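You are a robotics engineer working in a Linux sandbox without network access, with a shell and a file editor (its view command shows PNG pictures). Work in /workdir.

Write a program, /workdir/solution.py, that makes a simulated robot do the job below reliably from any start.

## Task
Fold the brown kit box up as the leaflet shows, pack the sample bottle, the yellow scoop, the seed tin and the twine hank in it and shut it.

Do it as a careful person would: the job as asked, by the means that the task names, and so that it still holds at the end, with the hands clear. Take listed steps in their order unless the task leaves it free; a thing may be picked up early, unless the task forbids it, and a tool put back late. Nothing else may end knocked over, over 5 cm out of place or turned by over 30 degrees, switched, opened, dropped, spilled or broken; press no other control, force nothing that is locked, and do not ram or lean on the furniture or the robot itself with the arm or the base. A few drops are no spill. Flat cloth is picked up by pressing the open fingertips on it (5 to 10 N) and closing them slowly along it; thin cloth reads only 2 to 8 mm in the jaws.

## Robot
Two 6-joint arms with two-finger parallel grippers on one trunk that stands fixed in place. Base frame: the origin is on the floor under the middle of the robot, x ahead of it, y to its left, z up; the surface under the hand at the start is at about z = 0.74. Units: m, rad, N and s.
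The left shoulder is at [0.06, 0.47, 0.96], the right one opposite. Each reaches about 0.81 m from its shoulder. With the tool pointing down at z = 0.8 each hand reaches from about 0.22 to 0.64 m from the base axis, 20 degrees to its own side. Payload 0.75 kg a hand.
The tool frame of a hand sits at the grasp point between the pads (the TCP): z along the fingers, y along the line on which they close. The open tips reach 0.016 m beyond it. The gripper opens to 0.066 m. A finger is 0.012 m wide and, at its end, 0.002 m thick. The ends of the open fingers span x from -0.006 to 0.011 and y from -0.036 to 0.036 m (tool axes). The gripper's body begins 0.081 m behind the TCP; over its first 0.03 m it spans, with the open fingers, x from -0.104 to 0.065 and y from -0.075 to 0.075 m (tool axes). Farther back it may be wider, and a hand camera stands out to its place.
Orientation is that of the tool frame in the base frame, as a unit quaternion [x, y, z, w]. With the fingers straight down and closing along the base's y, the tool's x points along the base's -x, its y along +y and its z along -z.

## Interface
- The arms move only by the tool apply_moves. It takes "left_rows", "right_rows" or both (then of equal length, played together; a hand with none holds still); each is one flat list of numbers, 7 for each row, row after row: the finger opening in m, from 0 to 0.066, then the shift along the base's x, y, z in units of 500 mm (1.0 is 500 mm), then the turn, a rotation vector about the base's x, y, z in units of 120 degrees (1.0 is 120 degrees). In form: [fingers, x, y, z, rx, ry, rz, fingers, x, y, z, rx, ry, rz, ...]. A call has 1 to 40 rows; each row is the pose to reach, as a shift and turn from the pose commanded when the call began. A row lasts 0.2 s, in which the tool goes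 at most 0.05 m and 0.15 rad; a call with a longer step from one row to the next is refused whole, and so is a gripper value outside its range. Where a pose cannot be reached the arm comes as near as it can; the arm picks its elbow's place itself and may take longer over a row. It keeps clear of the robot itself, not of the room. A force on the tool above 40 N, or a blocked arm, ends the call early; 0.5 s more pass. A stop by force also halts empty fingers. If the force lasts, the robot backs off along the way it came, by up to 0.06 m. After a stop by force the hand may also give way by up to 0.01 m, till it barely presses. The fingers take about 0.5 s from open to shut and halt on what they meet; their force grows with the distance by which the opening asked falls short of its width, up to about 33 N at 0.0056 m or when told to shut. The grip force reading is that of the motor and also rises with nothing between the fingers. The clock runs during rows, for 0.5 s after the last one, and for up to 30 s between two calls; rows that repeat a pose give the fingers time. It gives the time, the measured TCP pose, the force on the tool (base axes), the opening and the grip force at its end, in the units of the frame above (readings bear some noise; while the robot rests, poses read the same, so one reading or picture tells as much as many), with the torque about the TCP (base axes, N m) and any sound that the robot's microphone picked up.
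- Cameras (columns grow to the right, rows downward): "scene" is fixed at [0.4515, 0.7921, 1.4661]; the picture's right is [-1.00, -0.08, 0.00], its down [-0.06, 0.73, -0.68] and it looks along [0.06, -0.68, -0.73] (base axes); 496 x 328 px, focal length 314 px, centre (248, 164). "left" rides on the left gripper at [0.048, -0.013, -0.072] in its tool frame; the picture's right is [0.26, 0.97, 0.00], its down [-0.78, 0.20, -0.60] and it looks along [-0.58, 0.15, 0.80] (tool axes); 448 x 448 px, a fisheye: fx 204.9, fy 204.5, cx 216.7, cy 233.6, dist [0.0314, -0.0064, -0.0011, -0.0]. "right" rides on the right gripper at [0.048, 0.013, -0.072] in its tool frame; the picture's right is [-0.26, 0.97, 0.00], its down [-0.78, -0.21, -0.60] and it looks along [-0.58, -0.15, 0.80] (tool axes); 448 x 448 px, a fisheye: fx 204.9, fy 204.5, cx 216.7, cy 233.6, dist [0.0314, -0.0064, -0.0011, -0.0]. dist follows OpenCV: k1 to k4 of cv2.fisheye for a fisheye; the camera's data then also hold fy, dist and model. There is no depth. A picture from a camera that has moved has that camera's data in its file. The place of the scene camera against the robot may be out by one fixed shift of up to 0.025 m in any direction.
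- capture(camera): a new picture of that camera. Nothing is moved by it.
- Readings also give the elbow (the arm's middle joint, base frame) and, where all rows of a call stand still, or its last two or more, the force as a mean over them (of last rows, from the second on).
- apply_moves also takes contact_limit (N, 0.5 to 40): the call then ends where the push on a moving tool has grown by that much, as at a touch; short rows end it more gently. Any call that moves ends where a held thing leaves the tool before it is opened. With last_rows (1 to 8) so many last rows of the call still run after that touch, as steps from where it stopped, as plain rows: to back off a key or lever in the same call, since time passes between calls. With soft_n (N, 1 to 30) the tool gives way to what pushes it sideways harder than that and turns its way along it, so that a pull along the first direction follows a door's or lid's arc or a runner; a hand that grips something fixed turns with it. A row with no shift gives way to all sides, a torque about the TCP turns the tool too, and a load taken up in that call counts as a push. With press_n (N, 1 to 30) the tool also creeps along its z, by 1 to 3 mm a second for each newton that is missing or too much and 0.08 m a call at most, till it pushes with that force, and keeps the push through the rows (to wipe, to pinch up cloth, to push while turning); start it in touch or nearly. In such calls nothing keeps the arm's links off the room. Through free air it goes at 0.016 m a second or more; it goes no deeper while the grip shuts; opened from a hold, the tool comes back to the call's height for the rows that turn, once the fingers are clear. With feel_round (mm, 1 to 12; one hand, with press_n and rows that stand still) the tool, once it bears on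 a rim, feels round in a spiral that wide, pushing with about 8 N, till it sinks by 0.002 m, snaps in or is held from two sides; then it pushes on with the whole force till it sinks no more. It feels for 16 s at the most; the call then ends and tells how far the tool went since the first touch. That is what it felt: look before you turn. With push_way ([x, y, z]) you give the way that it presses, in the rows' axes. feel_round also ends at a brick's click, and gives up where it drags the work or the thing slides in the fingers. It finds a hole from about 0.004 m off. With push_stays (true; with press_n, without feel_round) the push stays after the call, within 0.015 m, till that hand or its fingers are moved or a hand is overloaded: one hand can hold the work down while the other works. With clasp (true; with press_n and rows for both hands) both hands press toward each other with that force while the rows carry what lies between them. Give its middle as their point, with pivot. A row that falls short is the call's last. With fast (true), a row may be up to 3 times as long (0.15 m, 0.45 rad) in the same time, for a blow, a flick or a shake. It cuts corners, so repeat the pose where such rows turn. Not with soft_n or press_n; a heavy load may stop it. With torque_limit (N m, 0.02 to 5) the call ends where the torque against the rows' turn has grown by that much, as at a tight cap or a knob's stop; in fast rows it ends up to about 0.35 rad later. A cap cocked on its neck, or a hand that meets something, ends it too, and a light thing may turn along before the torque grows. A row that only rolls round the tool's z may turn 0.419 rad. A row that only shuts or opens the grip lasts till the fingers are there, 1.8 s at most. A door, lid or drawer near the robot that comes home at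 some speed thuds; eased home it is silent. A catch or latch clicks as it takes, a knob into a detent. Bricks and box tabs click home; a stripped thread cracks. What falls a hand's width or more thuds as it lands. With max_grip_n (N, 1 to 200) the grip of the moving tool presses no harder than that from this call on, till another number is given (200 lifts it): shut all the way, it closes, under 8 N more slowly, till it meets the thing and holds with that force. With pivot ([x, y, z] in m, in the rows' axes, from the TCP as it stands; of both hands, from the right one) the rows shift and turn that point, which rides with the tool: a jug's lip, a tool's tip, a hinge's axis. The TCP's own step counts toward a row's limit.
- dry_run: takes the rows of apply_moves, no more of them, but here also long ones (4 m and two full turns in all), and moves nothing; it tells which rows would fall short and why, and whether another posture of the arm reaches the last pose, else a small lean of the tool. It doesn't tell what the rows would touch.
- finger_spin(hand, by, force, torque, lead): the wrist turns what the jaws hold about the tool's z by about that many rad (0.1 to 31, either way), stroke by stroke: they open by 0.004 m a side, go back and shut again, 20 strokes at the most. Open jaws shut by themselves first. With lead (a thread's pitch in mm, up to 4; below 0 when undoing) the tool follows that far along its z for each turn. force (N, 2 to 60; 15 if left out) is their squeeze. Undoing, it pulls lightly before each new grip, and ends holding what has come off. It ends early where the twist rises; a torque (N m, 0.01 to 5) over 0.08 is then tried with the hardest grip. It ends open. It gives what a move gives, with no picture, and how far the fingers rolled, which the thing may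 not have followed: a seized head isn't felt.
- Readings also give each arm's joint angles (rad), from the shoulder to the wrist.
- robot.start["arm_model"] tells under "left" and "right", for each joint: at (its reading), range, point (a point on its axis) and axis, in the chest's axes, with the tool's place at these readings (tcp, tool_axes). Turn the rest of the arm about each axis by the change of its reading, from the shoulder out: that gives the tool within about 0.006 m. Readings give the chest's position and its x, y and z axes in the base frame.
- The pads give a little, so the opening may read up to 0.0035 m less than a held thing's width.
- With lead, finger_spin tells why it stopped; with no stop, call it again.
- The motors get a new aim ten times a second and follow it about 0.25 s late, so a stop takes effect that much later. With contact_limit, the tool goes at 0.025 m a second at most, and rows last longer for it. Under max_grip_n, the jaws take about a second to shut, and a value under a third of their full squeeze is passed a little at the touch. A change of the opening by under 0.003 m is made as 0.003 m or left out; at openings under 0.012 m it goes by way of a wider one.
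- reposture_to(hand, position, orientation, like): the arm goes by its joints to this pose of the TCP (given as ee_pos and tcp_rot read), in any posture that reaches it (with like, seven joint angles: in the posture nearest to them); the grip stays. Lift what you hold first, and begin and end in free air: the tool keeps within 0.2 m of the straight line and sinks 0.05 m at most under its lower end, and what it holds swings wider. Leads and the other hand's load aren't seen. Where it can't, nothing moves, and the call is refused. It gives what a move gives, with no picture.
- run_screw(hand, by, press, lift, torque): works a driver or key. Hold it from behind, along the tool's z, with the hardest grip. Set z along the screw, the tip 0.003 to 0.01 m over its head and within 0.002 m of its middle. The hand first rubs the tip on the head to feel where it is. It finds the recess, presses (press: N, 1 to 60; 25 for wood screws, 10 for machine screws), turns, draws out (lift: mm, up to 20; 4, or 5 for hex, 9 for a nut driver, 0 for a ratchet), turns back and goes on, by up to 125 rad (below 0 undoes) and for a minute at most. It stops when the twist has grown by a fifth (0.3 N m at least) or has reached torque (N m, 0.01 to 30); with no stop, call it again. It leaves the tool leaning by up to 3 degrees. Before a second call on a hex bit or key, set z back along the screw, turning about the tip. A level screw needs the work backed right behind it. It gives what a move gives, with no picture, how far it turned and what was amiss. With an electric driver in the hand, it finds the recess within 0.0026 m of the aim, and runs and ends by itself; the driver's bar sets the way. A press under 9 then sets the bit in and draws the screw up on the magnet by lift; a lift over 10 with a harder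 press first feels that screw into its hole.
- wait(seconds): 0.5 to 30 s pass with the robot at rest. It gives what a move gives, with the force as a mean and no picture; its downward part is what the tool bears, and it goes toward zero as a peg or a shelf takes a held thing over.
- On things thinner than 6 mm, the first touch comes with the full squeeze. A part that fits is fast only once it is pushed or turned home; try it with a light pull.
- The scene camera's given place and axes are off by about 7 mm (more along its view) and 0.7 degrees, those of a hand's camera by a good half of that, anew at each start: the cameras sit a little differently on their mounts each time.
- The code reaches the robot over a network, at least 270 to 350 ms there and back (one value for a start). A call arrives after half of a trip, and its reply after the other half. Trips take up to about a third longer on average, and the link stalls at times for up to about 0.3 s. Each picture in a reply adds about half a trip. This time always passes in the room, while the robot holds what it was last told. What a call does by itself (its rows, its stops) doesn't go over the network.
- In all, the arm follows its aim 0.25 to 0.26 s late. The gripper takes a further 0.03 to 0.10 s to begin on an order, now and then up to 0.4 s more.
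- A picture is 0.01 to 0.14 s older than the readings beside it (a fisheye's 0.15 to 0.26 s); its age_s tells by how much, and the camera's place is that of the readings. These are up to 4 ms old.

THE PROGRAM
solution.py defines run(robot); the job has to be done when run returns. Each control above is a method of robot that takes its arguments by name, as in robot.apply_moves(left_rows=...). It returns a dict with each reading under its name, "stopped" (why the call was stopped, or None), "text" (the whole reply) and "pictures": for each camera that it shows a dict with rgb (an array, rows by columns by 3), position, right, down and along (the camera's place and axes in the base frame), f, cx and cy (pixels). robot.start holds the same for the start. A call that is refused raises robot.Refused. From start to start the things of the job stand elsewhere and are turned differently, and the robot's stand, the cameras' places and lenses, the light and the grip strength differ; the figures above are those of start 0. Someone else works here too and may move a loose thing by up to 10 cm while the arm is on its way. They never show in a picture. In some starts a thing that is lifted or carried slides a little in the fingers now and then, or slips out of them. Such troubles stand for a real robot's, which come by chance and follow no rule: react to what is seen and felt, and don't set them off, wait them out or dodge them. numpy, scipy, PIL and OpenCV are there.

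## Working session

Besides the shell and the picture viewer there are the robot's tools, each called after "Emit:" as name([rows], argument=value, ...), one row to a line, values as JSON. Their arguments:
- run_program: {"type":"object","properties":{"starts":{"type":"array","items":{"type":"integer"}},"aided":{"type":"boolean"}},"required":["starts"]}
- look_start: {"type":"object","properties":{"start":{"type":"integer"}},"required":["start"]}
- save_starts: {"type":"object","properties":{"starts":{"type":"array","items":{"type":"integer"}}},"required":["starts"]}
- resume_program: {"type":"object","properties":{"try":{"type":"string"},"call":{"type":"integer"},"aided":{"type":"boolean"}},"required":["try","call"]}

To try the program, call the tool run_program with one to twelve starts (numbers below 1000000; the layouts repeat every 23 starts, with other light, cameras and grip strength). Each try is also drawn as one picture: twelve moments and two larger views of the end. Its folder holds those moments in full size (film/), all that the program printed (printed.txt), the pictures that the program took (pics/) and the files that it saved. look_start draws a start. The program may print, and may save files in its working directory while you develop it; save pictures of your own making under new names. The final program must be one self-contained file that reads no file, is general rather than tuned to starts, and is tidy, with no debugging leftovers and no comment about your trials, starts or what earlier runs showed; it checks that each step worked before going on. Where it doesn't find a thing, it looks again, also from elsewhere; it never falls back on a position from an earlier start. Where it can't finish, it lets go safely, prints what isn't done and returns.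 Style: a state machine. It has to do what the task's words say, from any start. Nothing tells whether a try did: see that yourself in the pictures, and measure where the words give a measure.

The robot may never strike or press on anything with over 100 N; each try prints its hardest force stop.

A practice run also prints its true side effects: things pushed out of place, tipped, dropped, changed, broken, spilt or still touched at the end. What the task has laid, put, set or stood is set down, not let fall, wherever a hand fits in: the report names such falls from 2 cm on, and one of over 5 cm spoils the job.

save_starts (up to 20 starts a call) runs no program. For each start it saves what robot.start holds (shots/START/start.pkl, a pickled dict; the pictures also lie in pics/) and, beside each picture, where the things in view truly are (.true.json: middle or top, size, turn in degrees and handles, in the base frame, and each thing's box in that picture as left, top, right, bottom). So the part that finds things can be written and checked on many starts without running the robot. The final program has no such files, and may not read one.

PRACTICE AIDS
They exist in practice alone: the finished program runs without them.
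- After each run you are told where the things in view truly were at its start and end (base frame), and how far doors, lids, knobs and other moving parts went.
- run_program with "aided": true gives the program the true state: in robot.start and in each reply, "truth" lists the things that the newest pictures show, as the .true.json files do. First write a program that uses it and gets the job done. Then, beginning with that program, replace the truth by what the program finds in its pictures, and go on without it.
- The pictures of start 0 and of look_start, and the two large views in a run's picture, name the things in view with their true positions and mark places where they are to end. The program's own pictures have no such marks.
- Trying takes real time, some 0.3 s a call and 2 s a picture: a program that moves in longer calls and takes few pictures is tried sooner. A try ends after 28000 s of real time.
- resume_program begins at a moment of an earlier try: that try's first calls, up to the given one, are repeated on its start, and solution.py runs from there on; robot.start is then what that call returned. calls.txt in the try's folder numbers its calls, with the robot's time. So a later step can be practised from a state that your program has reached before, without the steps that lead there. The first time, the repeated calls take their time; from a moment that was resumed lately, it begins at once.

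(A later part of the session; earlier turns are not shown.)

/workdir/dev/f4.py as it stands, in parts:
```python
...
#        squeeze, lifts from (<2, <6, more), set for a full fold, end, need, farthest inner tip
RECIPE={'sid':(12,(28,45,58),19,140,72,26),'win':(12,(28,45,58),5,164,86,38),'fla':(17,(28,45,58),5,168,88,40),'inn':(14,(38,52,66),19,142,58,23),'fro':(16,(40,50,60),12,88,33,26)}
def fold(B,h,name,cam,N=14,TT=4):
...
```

```bash
cd /workdir && cat dev/g1.py dev/g3.py dev/g4.py dev/g5.py dev/g6.py dev/g7.py dev/g8.py; cat fk/base.py fk/t9.py
```

```text
def slanted(p,tilt,N=0,up=0,g=0.03,n=1,turn=0):
    """The right hand leaning toward its shoulder, its tips on p."""
    u=Rz(rad(turn))@unit((p-SH['right'])*[1,1,0]);t=rad(tilt);Z=u*math.sin(t)-UP*math.cos(t);X=-u*math.cos(t)-UP*math.sin(t);R=np.array([X,np.cross(Z,X),Z]).T
    arm=R@[0.0098,0,0.016];F=np.array([0,0,-N]);return p+UP*up-arm,R,g,n,np.r_[F,np.cross(arm,F)]
def pin(B,at,N=20,tilt=38):
    h='right';p=W(B,at);B.repost(h,*slanted(p,tilt,up=0.07)[:2]);B.move(right=[slanted(p,tilt,up=0.04),HOLD]);q=look(B,h,'pin');p=W(B,at)
    B.move(v=0.012,right=[slanted(p,tilt,up=0.04),slanted(p,tilt),slanted(p,tilt,N,n=4),(None,None,None,3)]);B.pinned=slanted(p,tilt,N);log('pin',q,((B.true(h)[0]-B.A[h].pose[0])*1000).round(),force(B,h),f'r{np.linalg.norm((p-SH[h])[:2]):.2f}');return p
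def unpin(B,p,tilt=38):
    B.pinned=None;B.move(right=[slanted(p,tilt,n=4),slanted(p,tilt,up=0.09),HOLD])
def rolled(K,F,A,T0,s,t,N=0,sq=0,up=0,n=1,T=0):
    I=np.array([0,1.5])+43*dirn(F)+7*dirn(F+T0)+s*dirn(F+A)+1.5*dirn(F+A-90);g=(1.5-dirn(F-90)@(I-[0,1.5]))/(dirn(F-90)@dirn(t))
    return K.pose(I[0],I[1]+up,t,min(g,66),min(max(g-sq,0),66),N=N,n=n,T=T)
def push(K,u,z,t,g,H=0,n=1):
    p,R,g,n,w=K.pose(u,z,t,g,side=1,n=n);F=-K.ex*H;return p,R,g,n,np.r_[F,np.cross(K.o+K.ex*u/1000+UP*z/1000-p,F)]
def roll_over(B,h='left'):
    at,out,_=SPOTS['front'];cam=pick_cam(B,h,at,out,[(-10,75,0,60),(-25,45,-20,40),(-8,14,0,10)]);K=crease(B,at,out,cam);F=angle(B,'front');S=Flap(B,'front');T0=min(S.rest[0],90);A=sum(S.rest)
    x=S.outline(F)[:,0].max();travel(B,h,*push(K,x+7,88,0,66)[:3]);look(B,h,'roll');K=crease(B,at,out,cam);B.said={};log('roll',state(B))
    arc=[push(K,S.outline(f)[:,0].max(),43*math.sin(rad(f))-10,0,66,np.interp(f,[F,F+15],[1,6])) for f in np.linspace(F,86,6)];T1=lambda a:max(T0,np.interp(a,[140,180],[5,85]))
    for tag,way in (('0',[push(K,x+7,43*math.sin(rad(F))-10,0,66)]+arc),('a',[push(K,4,33,-33,66,6),rolled(K,87,A,T0,34,-30,0,0,up=2,n=3,T=6)]),
        ('b',[rolled(K,88,100,T1(100),34,-20,4,0,n=3,T=5),rolled(K,89,125,T1(125),33,-10,9,1,n=4,T=4)]),('c',[rolled(K,90,150,T1(150),33,-3,8,3,n=4,T=2)]),('d',[rolled(K,90,178,T1(178),32,3,6,6,n=5,T=1)]),('e',[rolled(K,90,180,90,32,3,10,10,n=3)])):
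        ok=B.move(v=0.008,**{h:way+[HOLD]});rep(B,h,K,tag)
        if not ok: break
    p,R=B.true(h);g=grip(B,h)[0]/1000+0.016;B.move(**{h:[(p,R,min(g,0.066),4),(p+UP*0.06,R),HOLD]});rep(B,h,None,'free',1);B.cap('scene')
def place(B,to,yaw):
    for i in range(3):
        y0=B.trk.x[5];d=(yaw-y0+180)%360-180
        if abs(d)<6 and abs(complex(*B.frame()[0][:2])-to)<0.015: return
        for c,a in [(to,y0+d),(to,y0+d-360*np.sign(d))]+[(complex(x,y),y0+e/2) for e in (d,d-360*np.sign(d)) for x in (0.44,0.40,0.48) for y in (0.36,0.32,0.40)]:
            plan=carry_plan(B,c,a)
            if plan: break
        carry(B,*plan)
def job(B):
    h='left';wake(B);c,Rb=B.frame();sides=sorted(('sideR','sideL'),key=lambda n:-max(ease(complex(x,c[1]),B.trk.x[5],n)-abs(x-c[0])*3 for x in np.arange(0.35,0.5,0.01)))
    for i,n in enumerate(sides):
        arrange(B,[n],i>0)
        if not do_fold(B,n): return
    place(B,0.45+0.37j,155);log(state(B),B.last['clock']);p=pin(B,(0,222,3));ear(B,'fearR');ear(B,'fearL')
    if do_fold(B,'inner') and do_fold(B,'front'): roll_over(B)
    unpin(B,p)
def outer(K,O,t,g,H=0,V=0,gc=None,n=1,at=1):
    p,R,g_,n,w=K.pose(O[0],O[1],t,g,gc,side=1,n=n);F=-K.ex*H-UP*V;q=np.array(O)-(1-at)*g*dirn(t)
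    return p,R,g_,n,np.r_[F,np.cross(K.o+K.ex*q[0]/1000+UP*q[1]/1000-p,F)]
def chain(F,T,I,s):
    ridge=np.array([0,1.5])+43*dirn(F)+7*dirn(F+T);return ridge+s*dirn(F+T+I)+1.5*dirn(F+T+I-90)
STEPS=((90,37,32,0,4,-3,.5),(115,33,32,0,4,-1,.2),(140,25,32,3,0,1,.2),(160,18,32,6,-2,1,.3),(180,13,32,10,-2,0,.5))
def roll(B,h='left',STEPS=STEPS):
    at,out,_=SPOTS['front'];cam=pick_cam(B,h,at,out,[(-10,75,0,60),(-25,45,-50,40),(-8,14,0,10)]);K=crease(B,at,out,cam);F=angle(B,'front');T0=angle(B,'top');S=Flap(B,'front')
    x=S.outline(F)[:,0].max();travel(B,h,*outer(K,(x+8,90),0,66)[:3]);look(B,h,'roll');K=crease(B,at,out,cam);B.said={};log('roll',state(B));H,V=7,2.5
    def go(tag,way,**k):
        ok=B.move(**k,**{h:way});rep(B,h,K,f'{tag} H{H:.0f} V{V:.0f}')
        if not ok: raise Stop(tag)
    def fix(tag,O,t,g,at=1,gc=None,n=1):
        nonlocal H,V
        H+=np.clip(0.45*(87-angle(B,'front')),-3,3);m=K.tips(B,h)[1];V+=np.clip(0.5*(m[1]-O[1]),-4,4);go(tag,[outer(K,O,t,g,H,V,gc,at=at,n=n)])
    try:
        B.move(**{h:[outer(K,(x+8,22),0,66)]})
        go('up',[outer(K,(x,22),0,66,0,0),outer(K,(3,36),0,66,H,V,n=8)],v=0.008);fix(' ',(3,36),0,66)
        go('tilt',[outer(K,(3,37),-50,66,H,V)]);fix(' ',(3,37),-50,66)
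        go('over',[outer(K,(3,37),-50,40,H,V,n=3)])
        for A,zo,s,sq,dv,dh,at in STEPS:
            T1=max(T0,np.interp(A,[90,120,180],[15,45,68]));I=chain(89,T1,A-T1,s);O=np.array([2.2,zo]);d=O-I;g=np.linalg.norm(d);t=math.degrees(math.atan2(d[1],d[0]));H+=dh;V+=dv
            go(A,[outer(K,O,t,g,H,V,g-sq,at=at,n=3)],v=0.008);fix(' ',O,t,g,at,g-sq)
    except Stop: pass
    return K,(O,t,g,H,V)
def job(B):
    h='left';B.cap('scene');p,R=B.true(h);B.repost(h,np.array([0.45,0.36,0.92]),R);rep(B,h,None,'top',1)
    pp=pin(B,(0,250,3),N=13);K,_=roll(B)
    p,R=B.true(h);g=grip(B,h)[0]/1000+0.016;B.move(**{h:[(p,R,min(g,0.066),4),(p+UP*0.06,R),HOLD]});rep(B,h,None,'free',1);B.cap('scene')
def flatten(B,name,Ns=(12,18,24),h='left',N=12):
    S=Flap(B,name);at,out=S.at,S.out;cam=pick_cam(B,h,at,out,[(-40,30,0,66),(-40,3,30,50),(-42,3,50,30)]);K=crease(B,at,out,cam);th0=angle(B,name);t0=B.last['clock']
    D=min(63.3-S.outline(th0)[:,0].max(),43);travel(B,h,*K.pose(-D,58,FLAT,66)[:3]);look(B,h,'hover');K=crease(B,at,out,cam)
    B.move(v=0.012,**{h:[K.pose(-D,3,FLAT,66),K.pose(-D,3,FLAT,66,N=N,n=2),HOLD]});look(B,h,'down');K=crease(B,at,out,cam);tp=K.tips(B,h);d=-tp[0][0];K.o=K.o+[0,0,(tp[0][1]-3)/1000]
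    up=[]
    for th in np.linspace(th0-3,135,12):
        t=min(FLAT+(th-th0+3)*0.9,46);G=S.gap(d,th,t);up.append((t,G,th))
    B.move(**{h:[K.pose(-d,3,t,G,G-2.5*min(1,(th-th0+3)/40),N=N,T=np.interp(th,[th0,135],[1,3])) for t,G,th in up]+[HOLD]});rep(B,h,K,f' d{d:.0f} 135')
    O=np.array([-d,3])+G0*dirn(46) if (G0:=up[-1][1]) else 0;a=(O-[0,1.5])@dirn(135);g=G0-2.5
    def press(th,P,n=1):
        O=np.array([0,1.5])+a*dirn(th)+1.5*dirn(th-90);f=dirn((180-th)/2)*P
        return outer(K,O,math.degrees(math.asin((O[1]-np.interp(th,[135,145],[3,6]))/G0)),g,f[1],f[0],n=n)
    ths=np.linspace(135,168,len(Ns)+1)[1:]
    for th,P in zip(np.maximum(ths,150),Ns):
        ok=B.move(w=0.09,**{h:[press(th,P,4),HOLD]});rep(B,h,K,f' {th:.0f} P{P}')
        if not ok: break
    B.move(w=0.09,**{h:[press(155,9,3),press(145,6,2),K.pose(-d,3,46,G0,g,N=8,T=2,n=2)]+[K.pose(-d,3,t,G,G-1,N=8,T=1) for t,G,th in up[::-1] if th>80]+[K.pose(-d,4,5,62,n=2),K.pose(-d,60,0,62),HOLD]});look(B,h,'free')
    log(name,f'a{a:.0f} =',state(B),f'in {B.last["clock"]-t0:.0f}s')
def job(B):
    h='left';B.cap('scene');p,R=B.true(h);B.repost(h,np.array([0.45,0.36,0.92]),R);rep(B,h,None,'top',1);log(state(B))
    flatten(B,'sideR',(10,14,18,22,26));flatten(B,'sideL',(12,18,22))
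def poke(B,p,lean,X,n=1,g=0):
    """Shut tips at p (box mm), the tool's top leaning by the vector lean (degrees, box axes), its x near X."""
    c,Rb=B.frame();a=np.linalg.norm(lean);Z=-Rb@np.r_[unit(np.array(lean,float))*math.sin(rad(a)),math.cos(rad(a))];x=unit(X-Z*(X@Z));R=np.array([x,np.cross(Z,x),Z]).T
    return c+Rb@np.array(p,float)/1000-R@[0.0047,0,0.016],R,g,n
def best_roll(B,h,make):
    best=None
    for a in range(0,360,90):
        X=B.frame()[1]@np.r_[dirn(a),0];q=B.A[h].q;cost=0
        for w in make(X):
            q1=ik(h,*w[:2])
            if q1 is None or (q1>HI-.08).any() or (q1<LO+.08).any() or q1[4]<0.25: cost=1e9;break
            cost+=abs(q1-q).max();q=q1
        if best is None or cost<best[0]: best=(cost,X)
    return best[1] if best[0]<1e8 else None
def ear2(B,name,top=158,h='left'):
    sx,sy=np.sign(SPOTS[name][0]);t0=B.last['clock'];line=name
    def at(a,s,g,up=0,n=1):
        c,Rb=B.frame();along=np.array([-sx*math.sin(rad(a)),sy*math.cos(rad(a)),0]);X=s*Rb@along;R=np.array([X,np.cross(-UP,X),-UP]).T
        lean=38/math.tan(rad(np.interp(a,[a0,70],[b0,89])))
        return c+Rb@(np.array([sx*(101.5+lean),sy*63.3,29+up])+along*30)/1000-R@[0.0047,0,0.016],R,g/1000,n
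    for stroke in range(3):
        a0=angle(B,name);b0=angle(B,'side'+name[-1])
        if a0>80: break
        def reach(s):
            q=ik(h,*at(a0,s,0)[:2]);return -99 if abs(q[5])>3 else min(top,a0+math.degrees(3-q[5]*np.sign(ik(h,*at(a0+5,s,0)[:2],q)[5]-q[5])))
        s=max((1,-1),key=reach);end=reach(s)
        travel(B,h,*at(a0,s,26,35)[:3]);look(B,h,'ear');a0=angle(B,name);low=0.58*end-3
        B.move(v=0.016,opts=dict(max_grip_n=12),**{h:[at(a0,s,26,35),at(a0,s,26),at(a0,s,0,n=2),(None,None,None,3)]});w=grip(B,h)
        B.move(w=0.14,**{h:[at(a,s,0) for a in np.linspace(a0,end,int((end-a0)/8)+2)]+[HOLD]});B.cap(h,name);line+=f' {a0:.0f}>{angle(B,name):.0f}/{end:.0f} side {angle(B,"side"+name[-1]):.0f} {w} {force(B,h)}'
        B.move(w=0.14,opts=dict(max_grip_n=200),**{h:[at(a,s,0) for a in np.linspace(end,low,int((end-low)/8)+2)]+[at(low,s,20,n=3),at(low,s,20,35),HOLD]});look(B,h,'free')
    log(line,'=',state(B),f'in {B.last["clock"]-t0:.0f}s')
def front(B):
    if do_fold(B,'inner',TT=9,N=13) and do_fold(B,'front',N=13,TT=9):
        roll(B);p,R=B.true('left');g=grip(B,'left')[0]/1000+0.016;B.move(left=[(p,R,min(g,0.066),4),(p+UP*0.06,R),HOLD]);rep(B,'left',None,'free',1)
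def job(B):
    h='left';B.cap('scene');p,R=B.true(h);B.repost(h,np.array([0.45,0.36,0.92]),R);rep(B,h,None,'top',1);log(state(B))
    pin(B,(0,250,3),N=13);front(B)
def tray(B):
    h='left';wake(B);c,Rb=B.frame();sides=sorted(('sideR','sideL'),key=lambda n:-max(ease(complex(x,c[1]),B.trk.x[5],n)-abs(x-c[0])*3 for x in np.arange(0.35,0.5,0.01)))
    for i,n in enumerate(sides):
        arrange(B,[n],i>0)
        if not do_fold(B,n): return
        flatten(B,n,(12,17,21))
    place(B,0.44+0.345j,156);log(state(B),B.last['clock']);p=pin(B,(0,250,3),N=13);ear2(B,'fearR');ear2(B,'fearL');log('calls',B.last['clock'])
    if do_fold(B,'inner',TT=9,N=13): log(state(B));return do_fold(B,'front',N=13,TT=9)
def job(B):
    if tray(B):
        roll(B);p,R=B.true('left');g=grip(B,'left')[0]/1000+0.016;B.move(left=[(p,R,min(g,0.066),4),(p+UP*0.06,R),HOLD]);rep(B,'left',None,'free',1)
def seat(B,K,h='left'):
    u,z=K.tips(B,h)[0];z=15;Xs=np.sign(B.A[h].pose[1][:,0]@K.xt)
    def pose(sx,psi,phi,lam,g,H=0,V=0,dz=0,du=0,n=1,Hh=0):
        w=sx*K.xt;c,s=dirn(psi);jh=c*K.ex+s*w;nn=s*K.ex-c*w;c,s=dirn(phi);j=c*jh+s*UP;Z0=s*jh-c*UP;c,s=dirn(lam);Z=c*Z0+s*nn;Xn=c*nn-s*Z0
        X=-sx*Xs*Xn;R=np.array([X,np.cross(Z,X),Z]).T;low=K.o+((u+du)*K.ex+(z+dz)*UP-5.1*w)/1000;high=low+(g*j-5.1*Xn)/1000
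        p=high-j*g/2000-R@[0.0047,0,0.016];F1=(H+Hh)*K.ex;F2=-V*UP-Hh*K.ex
        return p,R,g/1000,n,np.r_[F1+F2,np.cross(low-p,F1)+np.cross(high-p,F2)]
    swing=[(0,0,0),(0,20,0),(10,38,2),(30,41,7),(50,41,12),(70,41,17),(84,41,19)];best=None
    for sx in (1,-1):
        q=B.A[h].q;qs=[]
        for a in swing+[(84,30,19)]:
            q=ik(h,*pose(sx,*a,66)[:2],q)
            if q is None: break
            qs.append(q)
        else:
            qs=np.array(qs);m=min((HI-qs).min(),(qs-LO).min(),qs[:,4].min()-0.2);det('seat',sx,m,qs[-1])
            if best is None or m>best[0]: best=(m,sx)
    sx=best[1];H=7
    def go(tag,way,**k):
        ok=B.move(**k,**{h:way});rep(B,h,K,tag)
        if not ok: raise Stop(tag)
    try:
        go('open',[pose(sx,0,0,0,9,H/2,n=2),pose(sx,0,0,0,66,H,n=8),HOLD],opts=dict(max_grip_n=200))
        go('tilt',[pose(sx,*a,66,H) for a in swing[1:3]]+[HOLD])
        go('yaw',[pose(sx,*a,66,H) for a in swing[3:]]+[HOLD])
        for V in (6,13,20,26): go(f'V{V}',[pose(sx,84,32,19,66,H,V,dz=-V/10,n=4,Hh=V/6),HOLD])
    except Stop: pass
    go('off',[pose(sx,84,34,19,66,2,0,n=4),pose(sx,84,41,19,66,0,0,du=-25,n=3),HOLD]);go('up',[pose(sx,84,20,0,66,du=-25,dz=60),HOLD])
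ST=((90,37,32,0,4,-3,.5),(115,33,32,0,4,-1,.2),(140,25,32,3,0,1,.2),(160,18,32,6,-2,1,.3),(180,15,32,5,-2,0,.5))
def job(B):
    h='left';B.cap('scene');p,R=B.true(h);B.repost(h,np.array([0.45,0.36,0.92]),R);rep(B,h,None,'top',1)
    pin(B,(0,250,3),N=13);K,_=roll(B,STEPS=ST);seat(B,K)
def lidparts(B):
    names=['wingR','wingL','flap']
    while names:
        c,Rb=B.frame();names.sort(key=lambda n:-ease(complex(*c[:2]),B.trk.x[5],n));arrange(B,names);n=names.pop(0)
        do_fold(B,n,TT=4,N=14);log(state(B))
def job(B):
    h='left';B.cap('scene');p,R=B.true(h);B.repost(h,np.array([0.45,0.36,0.92]),R);rep(B,h,None,'top',1)
    p=pin(B,(0,250,3),N=13);ear2(B,'bearR');ear2(B,'bearL');unpin(B,p);B.repost('right',np.array([0.35,-0.3,0.95]),DOWN)
    lidparts(B);place(B,0.383+0.226j,-25);log(state(B))
import os,sys,time
os.chdir('/workdir/fk')
def load(*files):
    G={'__name__':'x'}
    for f in ('lib4','trk')+files+('fake',): exec(compile(open(f'/workdir/dev/{f}.py').read(),f,'exec'),G)
    G['look']=G['fake_look'];G['LOGF']=sys.stdout;return {k:v for k,v in G.items() if not k.startswith('__')}
from base import *
globals().update(load('exp','f4','g1','g3','g4','g5','g6','g7','g8'));G=do_fold.__globals__;G['DETF']=open('det.txt','w')
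R=Fake(c=(0.444,0.343),yaw=155,sets={'side':88,'fear':90,'bear':-20},click=True);B=Bot(R);B.said={};job(B);print(R.d.time)
```

```bash
cd /workdir && cat dev/trk.py dev/fake.py
```

```text
# ---------------------------------------------------------------- the box: panels in mm, drawn flat
def both(pts): return pts+[(-x,y) for x,y in pts[::-1]]
PANELS={'base':(None,(0,0),(1,0),both([(101.5,-66.5),(101.5,66.5)])),
 'front':('base',(0,-66.5),(0,-1),both([(102.5,-109.5),(102.5,-66.5)])),
 'top':('front',(0,-109.5),(0,-1),both([(98.6,-116.5),(99,-109.5)])),
 'inner':('top',(0,-116.5),(0,-1),both([(96.5,-156),(98.6,-116.5)])),
 'back':('base',(0,66.5),(0,1),both([(102.5,66.5),(102.5,109.7)])),
 'lid':('back',(0,109.7),(0,1),both([(96.6,109.7),(96.6,232.5)])),
 'flap':('lid',(0,232.5),(0,1),both([(90,232.5),(79.5,267.5)]))}
for _s,_n in ((1,'R'),(-1,'L')):
    for _name,_parent,_at,_out,_pts in (
        ('side','base',(101.5,0),(1,0),[(101.5,-63.3),(145,-63.3),(145,63.3),(101.5,63.3)]),
        ('fear','side'+_n,(123,-63.3),(0,-1),[(104.5,-117),(133,-117),(143,-98),(143,-63.3),(104.5,-63.3)]),
        ('bear','side'+_n,(123,63.3),(0,1),[(104.5,63.3),(143,63.3),(143,95),(133,112),(104.5,112)]),
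        ('wing','lid',(96.6,170),(1,0),[(96.6,113),(103,116),(115,128),(130,155),(130,214),(96.6,226.5)])):
        PANELS[_name+_n]=(_parent,(_s*_at[0],_at[1]),(_s*_out[0],_out[1]),[(_s*x,y) for x,y in _pts][::_s])
NAMES=list(PANELS);IDX={n:i for i,n in enumerate(NAMES)};UP=np.array([0,0,1.]);HALF=1.5
def panel_frames(ang):
    out={'base':(np.eye(3),np.zeros(3))}
    for n in NAMES[1:]:
        parent,at,o,_=PANELS[n];R0,t0=out[parent];at=np.array([at[0],at[1],HALF]);R=mat(np.array([o[1],-o[0],0.])*rad(ang[IDX[n]]))
        out[n]=(R0@R,t0+R0@(at-R@at))
    return np.array([out[n][0] for n in NAMES]),np.array([out[n][1] for n in NAMES])
def _outline():
    planes=[];S=[]
    for k,n in enumerate(NAMES):
        pts=np.array(PANELS[n][3],float);pl=[(0,0,1,2*HALF),(0,0,-1,0)]
        for a,b in zip(pts,np.roll(pts,-1,0)):
            l=np.linalg.norm(b-a);d=(b-a)/l;pl.append((d[1],-d[0],0,d[1]*a[0]-d[0]*a[1]))
            for t in np.linspace(0,l,max(2,round(l/4.5))*2+1)[1::2]:
                p=a+d*t
                if n=='inner' and p[1]<-155.9 and 36<abs(p[0])<76:
                    if not 42<abs(p[0])<70: continue
                    p=p+[0,-2.5]
                if 1.5<t<l-1.5: S+=[(k,*p,z,*d,0,0) for z in (0,2*HALF)]
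        planes.append(np.array(pl,float))
    for s in (1,-1):
        S+=[(0,s*x,-59.35,HALF,1,0,0,1) for x in np.arange(40,72,3.5)]
        S+=[(0,s*x,-59.35,2*HALF,0,1,0,2) for x in (37.3,74)]
    return planes,np.array(S)
PLANES,SAMPLES=_outline()
def cast(fr,o,D):
    """First panel that each ray meets: distance, panel, outward normal of the face."""
    T=np.full(len(D),np.inf);K=np.full(len(D),-1);N=np.zeros((len(D),3))
    for k,pl in enumerate(PLANES):
        n=pl[:,:3]@fr[0][k].T;den=D@n.T;den[abs(den)<1e-9]=1e-9;t=(pl[:,3]+n@(fr[1][k]-o))/den
        enter=np.where(den<0,t,-np.inf);j=enter.argmax(1);t0=enter.max(1)
        hit=(t0<np.where(den>0,t,np.inf).min(1))&(t0>0)&(t0<T);T[hit]=t0[hit];K[hit]=k;N[hit]=n[j[hit]]
    return T,K,N
def unit(v): return v/np.maximum(np.linalg.norm(v,axis=-1,keepdims=True),1e-12)
def sample(im,q,order=1,cval=0): return map_coordinates(im,[q[...,1],q[...,0]],order=order,cval=cval)
class View:
    """One picture of a hand's camera with the pose that the hand read."""
    def __init__(s,pic,p,R,mount):
        s.pic=pic;s.p=p;s.arm=np.array(pic['position'])-p+R@mount;s.C=np.array([pic['right'],pic['down'],pic['along']]).T
        im=pic['rgb'].astype(np.float32);I=im.sum(2);sm=cv2.GaussianBlur(im,(0,0),0.7)
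        s.warm=np.log((sm[...,0]+25)/(sm[...,2]+25));s.lum=np.log(sm.sum(2)+60)
        dark=I<np.clip(0.45*np.percentile(I,75),130,230)
        s.hidden=cv2.dilate(cv2.morphologyEx(dark.astype(np.uint8),cv2.MORPH_OPEN,np.ones((8,8))),np.ones((6,6)))
NA=len(NAMES);BOX=slice(0,6);ANG=slice(6,6+NA);HAND={'left':slice(6+NA,12+NA),'right':slice(12+NA,18+NA)};NX=18+NA
class Tracker:
    """State (mm, degrees): box x y z, tilt x y, yaw; the creases; each hand's error of place and turn."""
    def __init__(s):
        s.x=np.zeros(NX);s.x[2]=740;s.P=np.diag(np.r_[np.array([15,15,.2,.1,.1,5]),np.full(NA,.3),[5,5,5,3,3,3]*2]**2)
    def box(s,x=None):
        x=s.x if x is None else x
        return x[:3].copy(),mat(np.radians([x[3],x[4],0]))@Rz(rad(x[5]))
    def hand(s,h,x=None):
        e=(s.x if x is None else x)[HAND[h]];return e[:3]/1000,mat(np.radians(e[3:]))
    def angle(s,n): return s.x[6+IDX[n]]
    def set(s,i,v,sd):
        i=6+IDX[i] if isinstance(i,str) else i
        s.x[i]=v;s.P[i,:]=0;s.P[:,i]=0;s.P[i,i]=sd*sd
    def loosen(s,i,sd):
        i=np.arange(NX)[6+IDX[i] if isinstance(i,str) else i];s.P[i,i]+=np.square(sd)
    def camera(s,h,v,x):
        """The camera's place (mm) and axes in the box's frame."""
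        c,Rb=s.box(x);dp,D=s.hand(h,x);return Rb.T@((v.p+dp+D@v.arm)*1000-c),Rb.T@D@v.C
    def points(s,x,S,fr=None):
        R,t=fr or panel_frames(x[ANG]);k=S[:,0].astype(int);return np.einsum('nij,nj->ni',R[k],S[:,1:4])+t[k]
    def edges(s,h,v,x):
        """Outline points in view: samples, pixels, pixel normals and kinds (0 against the table, 1 slot, 2 against card)."""
        fr=panel_frames(x[ANG]);cam=s.camera(h,v,x);S=SAMPLES;k=S[:,0].astype(int);P=s.points(x,S,fr)
        ray=P-cam[0];dist=np.linalg.norm(ray,axis=1);ray/=dist[:,None];along=np.einsum('nij,nj->ni',fr[0][k],S[:,4:7]);side=unit(np.cross(ray,along))
        hit=[cast(fr,cam[0],unit(ray*dist[:,None]+side*d)) for d in (-0.4,0.4)]
        flip=hit[0][0]>hit[1][0];near=np.minimum(hit[0][0],hit[1][0]);far=np.maximum(hit[0][0],hit[1][0]);side[flip]*=-1
        own=np.where(flip,hit[1][1],hit[0][1])==k;seen=own&(abs(near-dist)<3)
        wide=cast(fr,cam[0],unit(ray*dist[:,None]+side*(1+dist[:,None]*0.022)))
        kind=np.full(len(S),-1);kind[seen&np.isinf(far)&np.isinf(wide[0])]=0
        kind[seen&np.isfinite(far)&(far>dist+7)]=2
        kind[S[:,7]>0]=np.where((near>dist-5)&(S[:,7]==1),1,-1)[S[:,7]>0]
        u=project(v.pic,P,cam);t=unit(project(v.pic,P+along*0.5,cam)-u);n=np.c_[t[:,1],-t[:,0]]
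        n*=np.sign((n*(project(v.pic,P+side*0.5,cam)-u)).sum(1))[:,None]
        ok=(kind>=0)&(ray@cam[1][:,2]>0.4)&(abs((ray*along).sum(1))<0.97)&(sample(v.hidden,u,0,1)==0)
        return S[ok],u[ok],n[ok],kind[ok]
    def response(s,v,u,n,kind,reach):
        """How much each place along the normals looks like the edge sought, from 0 to 1."""
        off=np.arange(-reach-3,reach+3.01,0.5);t=np.c_[-n[:,1],n[:,0]];q=u[:,None]+n[:,None]*off[None,:,None]
        W,L=(sum(sample(im,q+t[:,None]*d) for d in (-1.5,0,1.5))/3 for im in (v.warm,v.lum));m=slice(6,-6)
        r=np.where((kind==0)[:,None],(W[:,4:-8]-W[:,8:-4])/0.12,np.where((kind==1)[:,None],(np.minimum(L[:,:-12],L[:,12:])-L[:,m])/0.25,abs(L[:,4:-8]-L[:,8:-4])/0.2))
        r=np.maximum(r,0);return off[m],np.where(sample(v.hidden,q[:,m],0,1)>0,0,r/(1+r))
    def score(s,h,v,x,panels=None,reach=1.5):
        S,u,n,kind=s.edges(h,v,x)
        if panels: keep=np.isin(S[:,0],[IDX[p] for p in panels]);u,n,kind=u[keep],n[keep],kind[keep]
        if not len(u): return 0.,0
        return float(s.response(v,u,n,kind,reach)[1].max(1).mean()),len(u)
    def update(s,views,reaches=(14,9,6,4,2.5,2)):
        x0=s.x.copy();x=x0.copy();info=np.linalg.inv(s.P+1e-6*np.eye(NX))
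        for reach in reaches:
            obs=[]
            for h,v in views:
                S,u,n,kind=s.edges(h,v,x)
                if len(u)<5: continue
                off,r=s.response(v,u,n,kind,reach);j=(r*(1-0.3*(off/reach)**2))[:,1:-1].argmax(1)+1;i=np.arange(len(j));best=r[i,j]
                frac=np.clip(0.5*(r[i,j-1]-r[i,j+1])/np.minimum(r[i,j-1]-2*best+r[i,j+1],-1e-9),-1,1);ok=best>0.2
                obs.append((h,v,S[ok],(u+n*(off[j]+0.5*frac)[:,None])[ok],n[ok],(np.choose(kind,[1,1,0.5])*np.minimum(1,best*2))[ok]))
            if not obs: return 0,9
            def res(x):
                fr=panel_frames(x[ANG]);return np.concatenate([((project(v.pic,s.points(x,S,fr),s.camera(h,v,x))-tg)*n).sum(1) for h,v,S,tg,n,w in obs])
            e=res(x);J=np.array([(res(x+d*0.01)-e)/0.01 for d in np.eye(NX)]).T;w0=np.concatenate([o[5] for o in obs]);step=np.zeros(NX)
            for scale in (max(reach/2,.8),)*2+(max(reach/4,.6),)*3+(max(reach/7,.5),)*3:
                w=w0/(1+((e+J@step)/scale)**2)/max(scale,1)**2;H=info+J.T@(J*w[:,None])
                step=np.linalg.solve(H,info@(x0-x)-J.T@(w*e))
            x=x+step
        s.x=x;s.P=np.linalg.inv(H);e=abs(e+J@step)
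        return int((e<1).sum()),float((e<1).sum()/sum(len(s.edges(h,v,x)[1]) for h,v in views))
TRUTH={'front':'front wall','top':'wall top','inner':'inner wall','back':'back wall','lid':'lid','flap':'lid flap'}
for _n,_w in (('R','right'),('L','left')): TRUTH.update({'side'+_n:_w+' side','fear'+_n:_w+' front ear','bear'+_n:_w+' back ear','wing'+_n:_w+' lid wing'})
def overlay(T,h,v,k=2):
    im=cv2.resize(v.pic['rgb'][...,::-1],None,fx=k,fy=k,interpolation=cv2.INTER_CUBIC);S,u,n,kind=T.edges(h,v,T.x)
    for a,b in zip(u,kind): cv2.circle(im,tuple(int(round(c)) for c in (a+.5)*k-.5),1,[(0,0,255),(255,255,0),(255,0,0)][b],-1)
    return im[::-1,::-1].copy()
# local replica of the box and the arms; exec'd after lib4.py and trk.py
import mujoco
from scipy.spatial import ConvexHull
CLEN={'front':205,'top':198,'inner':197,'back':205,'lid':193,'flap':180,'side':126.6,'fear':38.5,'bear':38.5,'wing':113}
def fake_xml(mu,mut):
    f=lambda a:' '.join(f'{x:.6g}' for x in np.ravel(a));mesh=''
    def panel(n):
        nonlocal mesh
        parent,at,o,pts=PANELS[n];at=np.array(at,float);P=np.array(pts,float)-at;pa=np.array(PANELS[parent][1],float) if parent else at
        if n[:4] in('base','fron','top','back','lid','side'):
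            g=f'<geom name="{n}" type="box" size="{f(np.r_[np.ptp(P,axis=0)/2,1.5]/1000)}" pos="{f(np.r_[(P.max(0)+P.min(0))/2,0]/1000)}"/>'
        else:
            mesh+=f'<mesh name="{n}" vertex="{f([np.r_[p,z]/1000 for p in P for z in (-1.5,1.5)])}"/>';g=f'<geom name="{n}" type="mesh" mesh="{n}"/>'
        if n=='base': g+='<geom name="strip" type="box" size=".1 .0285 .0015" pos="0 -.0285 0" contype="0" conaffinity="4" mass="0"/>'
        if n=='inner': g+=''.join(f'<geom name="tab{k}" type="box" size=".017 .003 .0015" pos="{k*.056} -.041 0" contype="4" conaffinity="0" mass="0"/>' for k in (1,-1))
        j=f'<joint name="{n}" axis="{o[1]} {-o[0]} 0" armature="6e-5" damping="0.004" solreffriction="0.004 1" solimpfriction="0.99 0.999 0.001"/>' if parent else '<freejoint name="base"/>'
        return f'<body name="{n}" pos="{f(np.r_[at-pa,0]/1000)}">{j}{g}'+''.join(panel(c) for c in NAMES if PANELS[c][0]==n)+'</body>'
    box=panel('base');arms=act=eq=''
    for k in (1,-1):
        v=[(x,y*k,16) for x in(-.4,9.8) for y in (0,2)]+[(x,2.9*k,-39) for x in(-20,30)]+[(x,25*k,-44) for x in(-8,17)]+[(x,y*k,-70) for x in(-15,25) for y in (8,30)]
        mesh+=f'<mesh name="fin{k}" vertex="{f(np.array(v)/1000)}"/>'
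    for h in SH:
        s=SG[h];ax=[(0,0,s),(0,1,0),(0,1,0),(0,0,s),(0,1,0),(0,0,s)];pos=[SH[h],(0,0,0),(.0596,0,.3),(0,0,.3),(0,0,0),(0,0,0)];a=''
        for i in range(6):
            a+=f'<body pos="{f(pos[i])}" gravcomp="1"><inertial pos="0 0 .05" mass=".3" diaginertia=".001 .001 .001"/><joint name="{h}{i}" axis="{f(ax[i])}" armature="{KJ[i]*0.002}" damping="{KJ[i]*0.1}" frictionloss="{FRIC[i]}" solimpfriction="0.99 0.999 0.001"/>'
            act+=f'<position name="{h}{i}" joint="{h}{i}" kp="{KJ[i]}"/>'
        a+=f'<body name="{h}" pos="0 0 .1997" gravcomp="1"><geom name="{h}body" type="box" size=".03 .076 .02" pos="0 0 -.101" mass=".01" contype="2" conaffinity="1"/><geom name="{h}cambody" type="box" size=".0845 .028 .022" pos="-.0195 0 -.099" mass=".01" contype="2" conaffinity="1"/>'
        for k in (1,-1):
            a+=f'<body gravcomp="1"><joint name="{h}f{k}" type="slide" axis="0 {k} 0" armature="1" damping="200" range="0 .033" solreflimit="0.004 1"/><geom name="{h}f{k}" type="mesh" mesh="fin{k}" mass=".05" contype="2" conaffinity="1" priority="1" friction="{mut}"/></body>'
            act+=f'<position name="{h}f{k}" joint="{h}f{k}" kp="6600" forcerange="-33 33"/>'
        eq+=f'<joint joint1="{h}f1" joint2="{h}f-1" solref="0.004 1" solimp="0.99 0.999 0.001"/>';arms+=a+'</body>'*7
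    return f'''<mujoco><compiler angle="radian"/><option timestep="0.002" integrator="implicitfast" cone="elliptic" impratio="10" iterations="30" tolerance="1e-7"/>
<default><geom density="170" friction="{mu}" solref="0.004 1" solimp="0.98 0.995 0.001"/></default><asset>{mesh}</asset>
<worldbody><geom name="table" type="plane" size="2 2 .1" pos="0 0 .74"/>{box}{arms}</worldbody><equality>{eq}</equality><actuator>{act}</actuator></mujoco>'''
class Fake:
    def __init__(s,c=(0.44,0.35),yaw=156,sets={},mu=0.6,mut=0.75,M=1.3,grip=30,hands={},seed=0,film=0,k={},click=False):
        s.m=m=mujoco.MjModel.from_xml_string(fake_xml(mu,mut));s.d=d=mujoco.MjData(m);s.rng=np.random.default_rng(seed);s.gs=grip;s.cap=200;s.film=film;s.frames=[];s.next=0
        s.J=np.array([m.joint(n).id for n in NAMES[1:]]);s.Q=m.jnt_qposadr[s.J];s.V=m.jnt_dofadr[s.J];s.M0=np.array([CLEN[n.rstrip('LR')]*M/1000*k.get(n,1) for n in NAMES[1:]])
        s.rest=np.array([sets.get(n,sets.get(n.rstrip('LR'),0.)) for n in NAMES[1:]],float);d.qpos[s.Q]=np.radians(s.rest+[sets.get(n.rstrip('LR')+'+',0) for n in NAMES[1:]]);m.dof_frictionloss[s.V]=0.07*s.M0
        d.qpos[:7]=[c[0],c[1],0.7415,math.cos(rad(yaw/2)),0,0,math.sin(rad(yaw/2))];s.A={};s.hard=0;s.stops=0;s.clicked=False;s.peak=s.rest.copy()
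        for h in SH:
            p,R=hands.get(h,(np.array([0.38,0.25*-SG[h],0.95]),DOWN));q=ik(h,p,R);i=m.joint(h+'0');a=m.actuator(h+'0').id
            s.A[h]=dict(q=slice(i.qposadr[0],i.qposadr[0]+6),f=i.qposadr[0]+6,a=a,qc=q-sag(h,q),g=0.066);A=s.A[h];A['cmd']=fk(h,A['qc'])
            d.qpos[A['q']]=q;d.qpos[A['f']:A['f']+2]=0.033
        goal=s.rest.copy();k=IDX['front']-1
        if click:
            s.clicked=True
            for n in('front','top','inner'): d.qpos[s.Q[IDX[n]-1]]=math.pi/2
        elif goal[k]:
            d.qpos[s.Q[k]]=0
            for f in np.linspace(0,1,25): s.rest=goal.copy();s.rest[k]*=f;s.run(0.02)
        s.run(0.4);s.start=s.reply()
    def creases(s):
        th=np.degrees(s.d.qpos[s.Q]);s.peak=np.maximum(s.peak,th);s.rest=np.minimum(np.maximum(s.rest,np.minimum(0.58*th-6.5,th-11.2)),np.where(th<0,np.maximum(0.58*th+6.5,th+11.2),th+13))
        span=np.where(th>s.rest,np.maximum((s.rest+6.5)/0.58-s.rest,11.2),np.maximum(((abs(s.rest)+6.5)/0.58-abs(s.rest))*np.where(s.rest<0,1,0.6),13))
        s.m.jnt_stiffness[s.J]=s.M0/np.radians(span);s.m.qpos_spring[s.Q]=np.radians(s.rest)
        if s.clicked:
            for n in('front','top','inner'): s.m.jnt_stiffness[s.J[IDX[n]-1]]=4;s.m.qpos_spring[s.Q[IDX[n]-1]]=math.pi/2
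        else:
            t=s.tab()
            if max(abs(th[IDX[n]-1]-90) for n in('front','top','inner'))<6: s.clicked=True
    def tab(s):
        b,i=s.d.body('base'),s.d.body('inner');return b.xmat.reshape(3,3)[:,1:].T@(i.xpos+i.xmat.reshape(3,3)@[0,-.042,0]-b.xpos)*1000+[0,1.5]
    def wrench(s,h):
        A=s.A[h];q=s.d.qpos[A['q']];return np.linalg.solve(jac(h,q).T,-KJ*(s.d.ctrl[A['a']:A['a']+6]-q-0.1*s.d.qvel[A['q'].start-1:A['q'].stop-1])-bias(q))
    def run(s,T,to={},watch=False):
        n=max(1,round(T/0.02));d=s.d;st={h:s.A[h]['qc']+sag(h,s.A[h]['qc']) for h in SH};en={h:to[h]+sag(h,to[h]) if h in to else st[h] for h in SH}
        for i in range(1,n+1):
            for h,A in s.A.items():
                d.ctrl[A['a']:A['a']+6]=st[h]+(en[h]-st[h])*i/n;d.ctrl[A['a']+6:A['a']+8]=A['g']/2
                F=min(s.gs,A.get('cap',200));s.m.actuator_forcerange[A['a']+6:A['a']+8]=[-F,33]
            for k in (0,1): s.creases();mujoco.mj_step(s.m,d,5)
            if s.film and d.time>=s.next: s.next=d.time+s.film;s.snap()
        for h in to: s.A[h]['qc']=to[h]
        return watch and max(np.linalg.norm(s.wrench(h)[:3]) for h in to)>40
    def angles(s): return dict(zip(NAMES[1:],np.degrees(s.d.qpos[s.Q])))
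    def reply(s,stop=None):
        d=s.d;r=dict(clock=round(d.time,1),stopped=stop,text='stopped '+stop if stop else 'clock')
        for h,A in s.A.items():
            q=d.qpos[A['q']].copy();p,R=fk(h,q);w=s.wrench(h)
            r.update({h+'_ee_pos':p,h+'_joint angles':np.insert(q,2,0),h+'_contact_force':w[:3],h+'_moment':w[3:]+np.cross(0.1997*R[:,2],w[:3]),h+'_gripper_width':round(float(d.qpos[A['f']]*2),4),h+'_grasp_force':round(float(max(0,-d.actuator_force[A['a']+6])),1)})
        R=d.body('base').xmat.reshape(3,3)
        r['truth']=[dict(name='brown kit box',centre=list(d.qpos[:3]),yaw=math.degrees(math.atan2(R[1,0],R[0,0])),tilt=round(math.degrees(math.acos(min(1,R[2,2])))))]+[dict(name=TRUTH[n],now=round(float(a),1)) for n,a in s.angles().items()]
        r['pictures']={c:None for c in('left','right','scene')};return r
    def capture(s,camera): s.run(0.2);return s.reply()
    def wait(s,seconds): s.run(seconds);return s.reply()
    def reposture_to(s,hand,position,orientation,like=None):
        R=Rot.from_quat(orientation).as_matrix();q=ik(hand,position,R);s.run(1.5,{hand:q});s.A[hand]['cmd']=(np.array(position),R);s.run(0.5);return s.reply()
    def apply_moves(s,left_rows=None,right_rows=None,max_grip_n=None,**k):
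        rows={h:np.reshape(x,(-1,7)) for h,x in (('left',left_rows),('right',right_rows)) if x is not None};base={h:s.A[h]['cmd'] for h in rows};stop=None
        for i in range(len(next(iter(rows.values())))):
            to={}
            for h,x in rows.items():
                A=s.A[h];A['cmd']=(base[h][0]+x[i,1:4]*0.5,mat(x[i,4:]*rad(120))@base[h][1]);q=ik(h,*A['cmd'],A['qc']);to[h]=A['qc'] if q is None else q
                if max_grip_n: A['cap']=max_grip_n
                dg=x[i,0]-A['g']
                if abs(dg)>=0.0015: A['g']+=np.sign(dg)*max(abs(dg),0.003)
            if s.run(0.2,to,True):
                stop=f'in row {i+1}: the force on the tool passed its limit';s.stops+=1
                for h in rows: A=s.A[h];q=s.d.qpos[A['q']].copy();A['qc']=q-sag(h,q);A['cmd']=fk(h,A['qc'])
                break
        s.run(0.5);return s.reply(stop)
    def contacts(s,least=0.8):
        out={};f=np.zeros(6)
        for i,c in enumerate(s.d.contact):
            mujoco.mj_contactForce(s.m,s.d,i,f);k='-'.join(s.m.geom(g).name.replace('left','L').replace('right','R') for g in c.geom);out[k]=out.get(k,0)+f[0]
        return ' '.join(f'{k}:{v:.0f}' for k,v in out.items() if v>least and 'table' not in k)
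    def snap(s,tag=''):
        b=s.d.body('base');s.frames.append((tag or f'{s.d.time:.1f}',s.d.geom_xpos.copy(),s.d.geom_xmat.copy(),b.xpos.copy(),b.xmat.copy()))
    def sheet(s,views,W=6,S=260,frames=None,name='v/f.png'):
        m=s.m;shapes={}
        for g in range(1,m.ngeom):
            if m.geom(g).name.endswith('body'): continue
            if m.geom_type[g]==6: V=np.array([(x,y,z) for x in(-1,1) for y in(-1,1) for z in(-1,1)])*m.geom_size[g]
            else: k=m.geom_dataid[g];V=m.mesh_vert[m.mesh_vertadr[k]:m.mesh_vertadr[k]+m.mesh_vertnum[k]].astype(float)
            shapes[g]=(V,ConvexHull(V))
        ims=[];yy,xx=np.mgrid[:S,:S]
        for tag,P,Rm,c,Rb in (frames or s.frames):
            for at,az,el,span in views:
                Rb=Rb.reshape(3,3);y=math.atan2(Rb[1,0],Rb[0,0]);o=np.r_[c[:2],.74]+Rz(y)@np.array(at)/1000;e=Rz(y+rad(az))@[math.cos(rad(el)),0,math.sin(rad(el))];r=unit(np.cross(UP,e));C=np.array([r,-np.cross(e,r),e])
                im=np.full((S,S,3),235,np.uint8);Z=np.full((S,S),-1e9);ID=np.zeros((S,S),np.int32)
                for g,(V,H) in shapes.items():
                    R=C@Rm[g].reshape(3,3);X=(V@R.T+C@(P[g]-o))*1000*S/span+[S/2,S/2,0];n=m.geom(g).name
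                    col=np.array((90,90,90) if n[:4] in('left','righ') else {'fear':(60,190,60),'bear':(60,190,60),'top':(40,40,230),'inne':(230,140,60),'wing':(200,60,200),'flap':(40,200,220)}.get(n[:4],(90,140,190)))
                    for t,eqn in zip(H.simplices,H.equations):
                        N=R@eqn[:3]
                        if N[2]<0.004: continue
                        mk=np.zeros((S,S),np.uint8);cv2.fillConvexPoly(mk,np.round(X[t,:2]*16).astype(np.int32),1,8,4);z=np.clip(X[t[0],2]-(N[0]*(xx-X[t[0],0])+N[1]*(yy-X[t[0],1]))/N[2],X[t,2].min(),X[t,2].max());ok=(mk>0)&(z>Z)
                        if el==0 and n[:4] in('side',) and az in(0,180): continue
                        Z[ok]=z[ok];im[ok]=col*(0.62+0.38*abs(N@[0.35,-0.6,0.72]));ID[ok]=g
                im[(ID!=np.roll(ID,1,0))|(ID!=np.roll(ID,1,1))]//=2;cv2.putText(im,str(tag),(2,12),0,0.45,(0,0,0),1);im[-1]=0;im[:,-1]=0;ims.append(im)
        while len(ims)%W: ims.append(ims[0]*0)
        cv2.imwrite('/workdir/'+name,np.vstack([np.hstack(ims[i:i+W]) for i in range(0,len(ims),W)]))
def fake_look(B,h,tag='',aid=True):
    B.cap(h,str(tag));T=B.trk;b=B.T['brown kit box'];T.x[:3]=b['centre'][0]*1000,b['centre'][1]*1000,740;T.x[5]=b['yaw']
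    for n,w in TRUTH.items(): T.x[6+IDX[n]]=B.T[w]['now']
    return 200,0.9
```

View /workdir/start0/pics/000_scene.png

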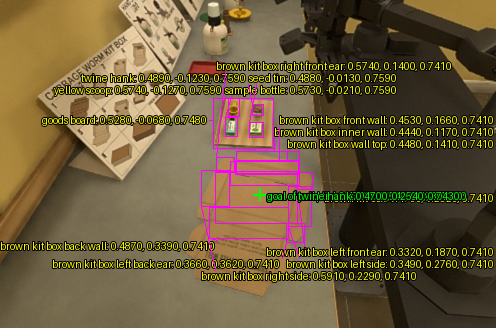

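```bash
cd /workdir/fk && grep -n "flap" det.txt | head; awk '/^flap psi/{f=1} f{print}' det.txt | cut -c1-170 | head -50
```

```text
5:flap psi65 r0.44
41:flap psi65 r0.44 0 A>1! 1 A>6! 5 Z>10! 10 Z>18! 18 Z>22! 21 Z>25! 25 Z>26! 27 Z>28! 28 Z>27! 27 Z>28! = 28 in 166s
flap psi65 r0.44
     seg 28 [-4.5  0.  -1. ] 16:2,2,14 (43.4, 0.0)
  0.1 I[-27.6, 2.9] s-0 12:1,-0,14 [6.1, 11.9, 11.3, 12.0] -> 28 1 [] (43.4, 0.0) 16:2,2,14 [-15.9, 4.3] 16 
     seg 28 [-3.4 -0.  -0.9] 16:3,1,14 (44.3, 0.0)
  1.0 I[-28.9, 2.9] s0 12:0,-1,14 [8.6, 11.7, 9.4, 12.0] -> 28 6 [] (44.3, 0.0) 16:3,1,14 [-16.8, 4.2] 15 
     seg 66 [-2.6 -0.  -1.3] 17:3,0,13 (42.9, 0.0)
     seg 168 [-0.3 -0.2  0.3] 15:1,1,14 (0.3, 0.0)
  5.3 I[-28.9, 2.9] s0 12:0,-1,14 [8.0] -> 168 10 [] (0.3, 0.0) 15:1,1,14 [-24.6, 5.3] 50 
     seg 44 [ 0.6  0.3 -0.2] 17:5,1,13 (51.8, 5.3)
     seg 71 [-2.   0.3 -0.8] 18:4,1,14 (42.2, 0.0)
     seg 168 [-0.5 -0.1  0.1] 15:1,1,14 (0.2, 0.0)
  9.7 I[-28.7, 2.9] s0 12:1,-1,14 [5.8] -> 168 18 [] (0.2, 0.0) 15:1,1,14 [-24.4, 5.3] 50 
     seg 52 [-0.4  0.4 -0.4] 15:4,2,13 (48.7, 5.5)
     seg 84 [ 0.5  0.4 -0.3] 18:5,0,13 (38.9, 0.0)
     seg 168 [-0.1 -0.1  0.1] 15:1,1,14 (1.4, 0.0)
  18.3 I[-29.8, 2.9] s0 12:1,-1,14 [] -> 168 22 [] (1.4, 0.0) 15:1,1,14 [-26.1, 5.0] 50 
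     seg 55 [-0.5  0.1 -0.3] 16:5,1,14 (48.7, 5.8)
     seg 87 [2.  0.5 0.8] 20:6,1,15 (41.6, 2.8)
     seg 168 [-1.   0.5 -1.3] 14:1,1,13 (0.3, 0.0)
  21.4 I[-30.3, 2.9] s0 12:1,-1,14 [] -> 168 25 [] (0.3, 0.0) 14:1,1,13 [-26.0, 5.2] 50 
     seg 63 [-1.6  0.6 -0.5] 12:4,5,14 (45.7, 4.4)
     seg 100 [4.  0.8 1.2] 22:7,3,14 (36.8, 6.0)
     seg 168 [-0.9  0.3 -1.2] 14:1,1,13 (1.5, 0.0)
  24.8 I[-31.5, 2.9] s0 12:0,-1,14 [] -> 168 26 [] (1.5, 0.0) 14:1,1,13 [-27.4, 4.9] 50 
     seg 65 [-0.3  0.3 -0.1] 14:5,4,14 (48.0, 1.6)
     seg 109 [5.7 1.2 1.1] 24:7,-0,14 (33.3, 5.3)
     seg 168 [-1.3  0.2 -1.5] 9:1,-0,13 (1.3, 0.0)
  26.8 I[-32.1, 2.9] s0 12:0,-1,14 [] -> 168 28 [] (1.3, 0.0) 9:1,-0,13 [-28.4, 4.9] 49 
     seg 68 [-0.6  0.6 -0.3] 18:5,4,14 (45.2, 2.2)
     seg 108 [5.3 1.  1.3] 24:7,-0,15 (34.0, 6.2)
     seg 168 [-0.   0.7 -1.3] 14:2,1,13 (1.8, 0.0)
  27.7 I[-32.4, 2.9] s-0 12:0,-1,14 [] -> 168 27 [] (1.8, 0.0) 14:2,1,13 [-28.2, 4.8] 50 
     seg 66 [-0.1  0.1 -0.1] 23:5,0,14 (47.8, 1.0)
     seg 105 [5.8 1.1 0.8] 24:7,-0,14 (34.1, 6.7)
     seg 168 [ 0.3  1.  -0.9] 10:1,0,14 (2.5, 0.0)
  27.4 I[-32.2, 2.9] s-0 12:0,-1,14 [] -> 168 28 [] (2.5, 0.0) 10:1,0,14 [-28.6, 4.6] 48 
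flap psi65 r0.44 0 A>1! 1 A>6! 5 Z>10! 10 Z>18! 18 Z>22! 21 Z>25! 25 Z>26! 27 Z>28! 28 Z>27! 27 Z>28! = 28 in 166s
box 516,490,0 152 t0 fro=90.0 fla=27.8 feR=90.2 beR=83.7 feL=90.2 beL=83.6
arrange wingR (0.34+0.46j) 238 [1.0, 1.0]
  carried (2.9, 9.5) box 341,459,0 -122 t0 fla=27.9 beR=83.6 beL=83.5 t=232
wingR psi96 r0.43
     seg 28 [ 1.3 -0.1  0. ] 23:5,0,14 (56.1, 8.6)
  0.1 I[-29.1, 2.9] s-0 12:1,-1,14 [7.2, 14.0] -> 28 26 [] (56.1, 8.6) 23:5,0,14 [-26.3, 3.4] 13 
     seg 42 [ 1.9  0.3 -0. ] 24:6,1,14 (52.9, 5.0)
     seg 74 [1.5 0.3 0.2] 25:6,1,14 (45.1, 0.0)
     seg 164 [-0.7  0.3 -0.6] 14:1,0,13 (3.2, 0.0)
  8.2 I[-30.5, 2.8] s-0 12:0,1,14 [6.6] -> 164 26 [] (3.2, 0.0) 14:1,0,13 [-26.4, 5.0] 50 
     seg 65 [-0.9  0.3 -0.4] 23:5,0,14 (45.7, 3.0)
     seg 109 [ 2.6  0.3 -0.1] 25:6,1,14 (28.6, 0.0)
     seg 164 [1.4 0.1 1.2] 12:1,-0,15 (7.7, 10.7)
```

```bash
cd /workdir && sed -i "s/'fla':(17,(28,45,58),5,168,88,40)/'fla':(17,(28,45,58),9,168,88,40)/" dev/f4.py && bash mk.sh dev/lib4.py dev/trk.py dev/exp.py dev/f4.py dev/g1.py dev/g3.py dev/g4.py dev/g5.py dev/g6.py dev/g7.py dev/g8.py
```

```text
(no output)
```

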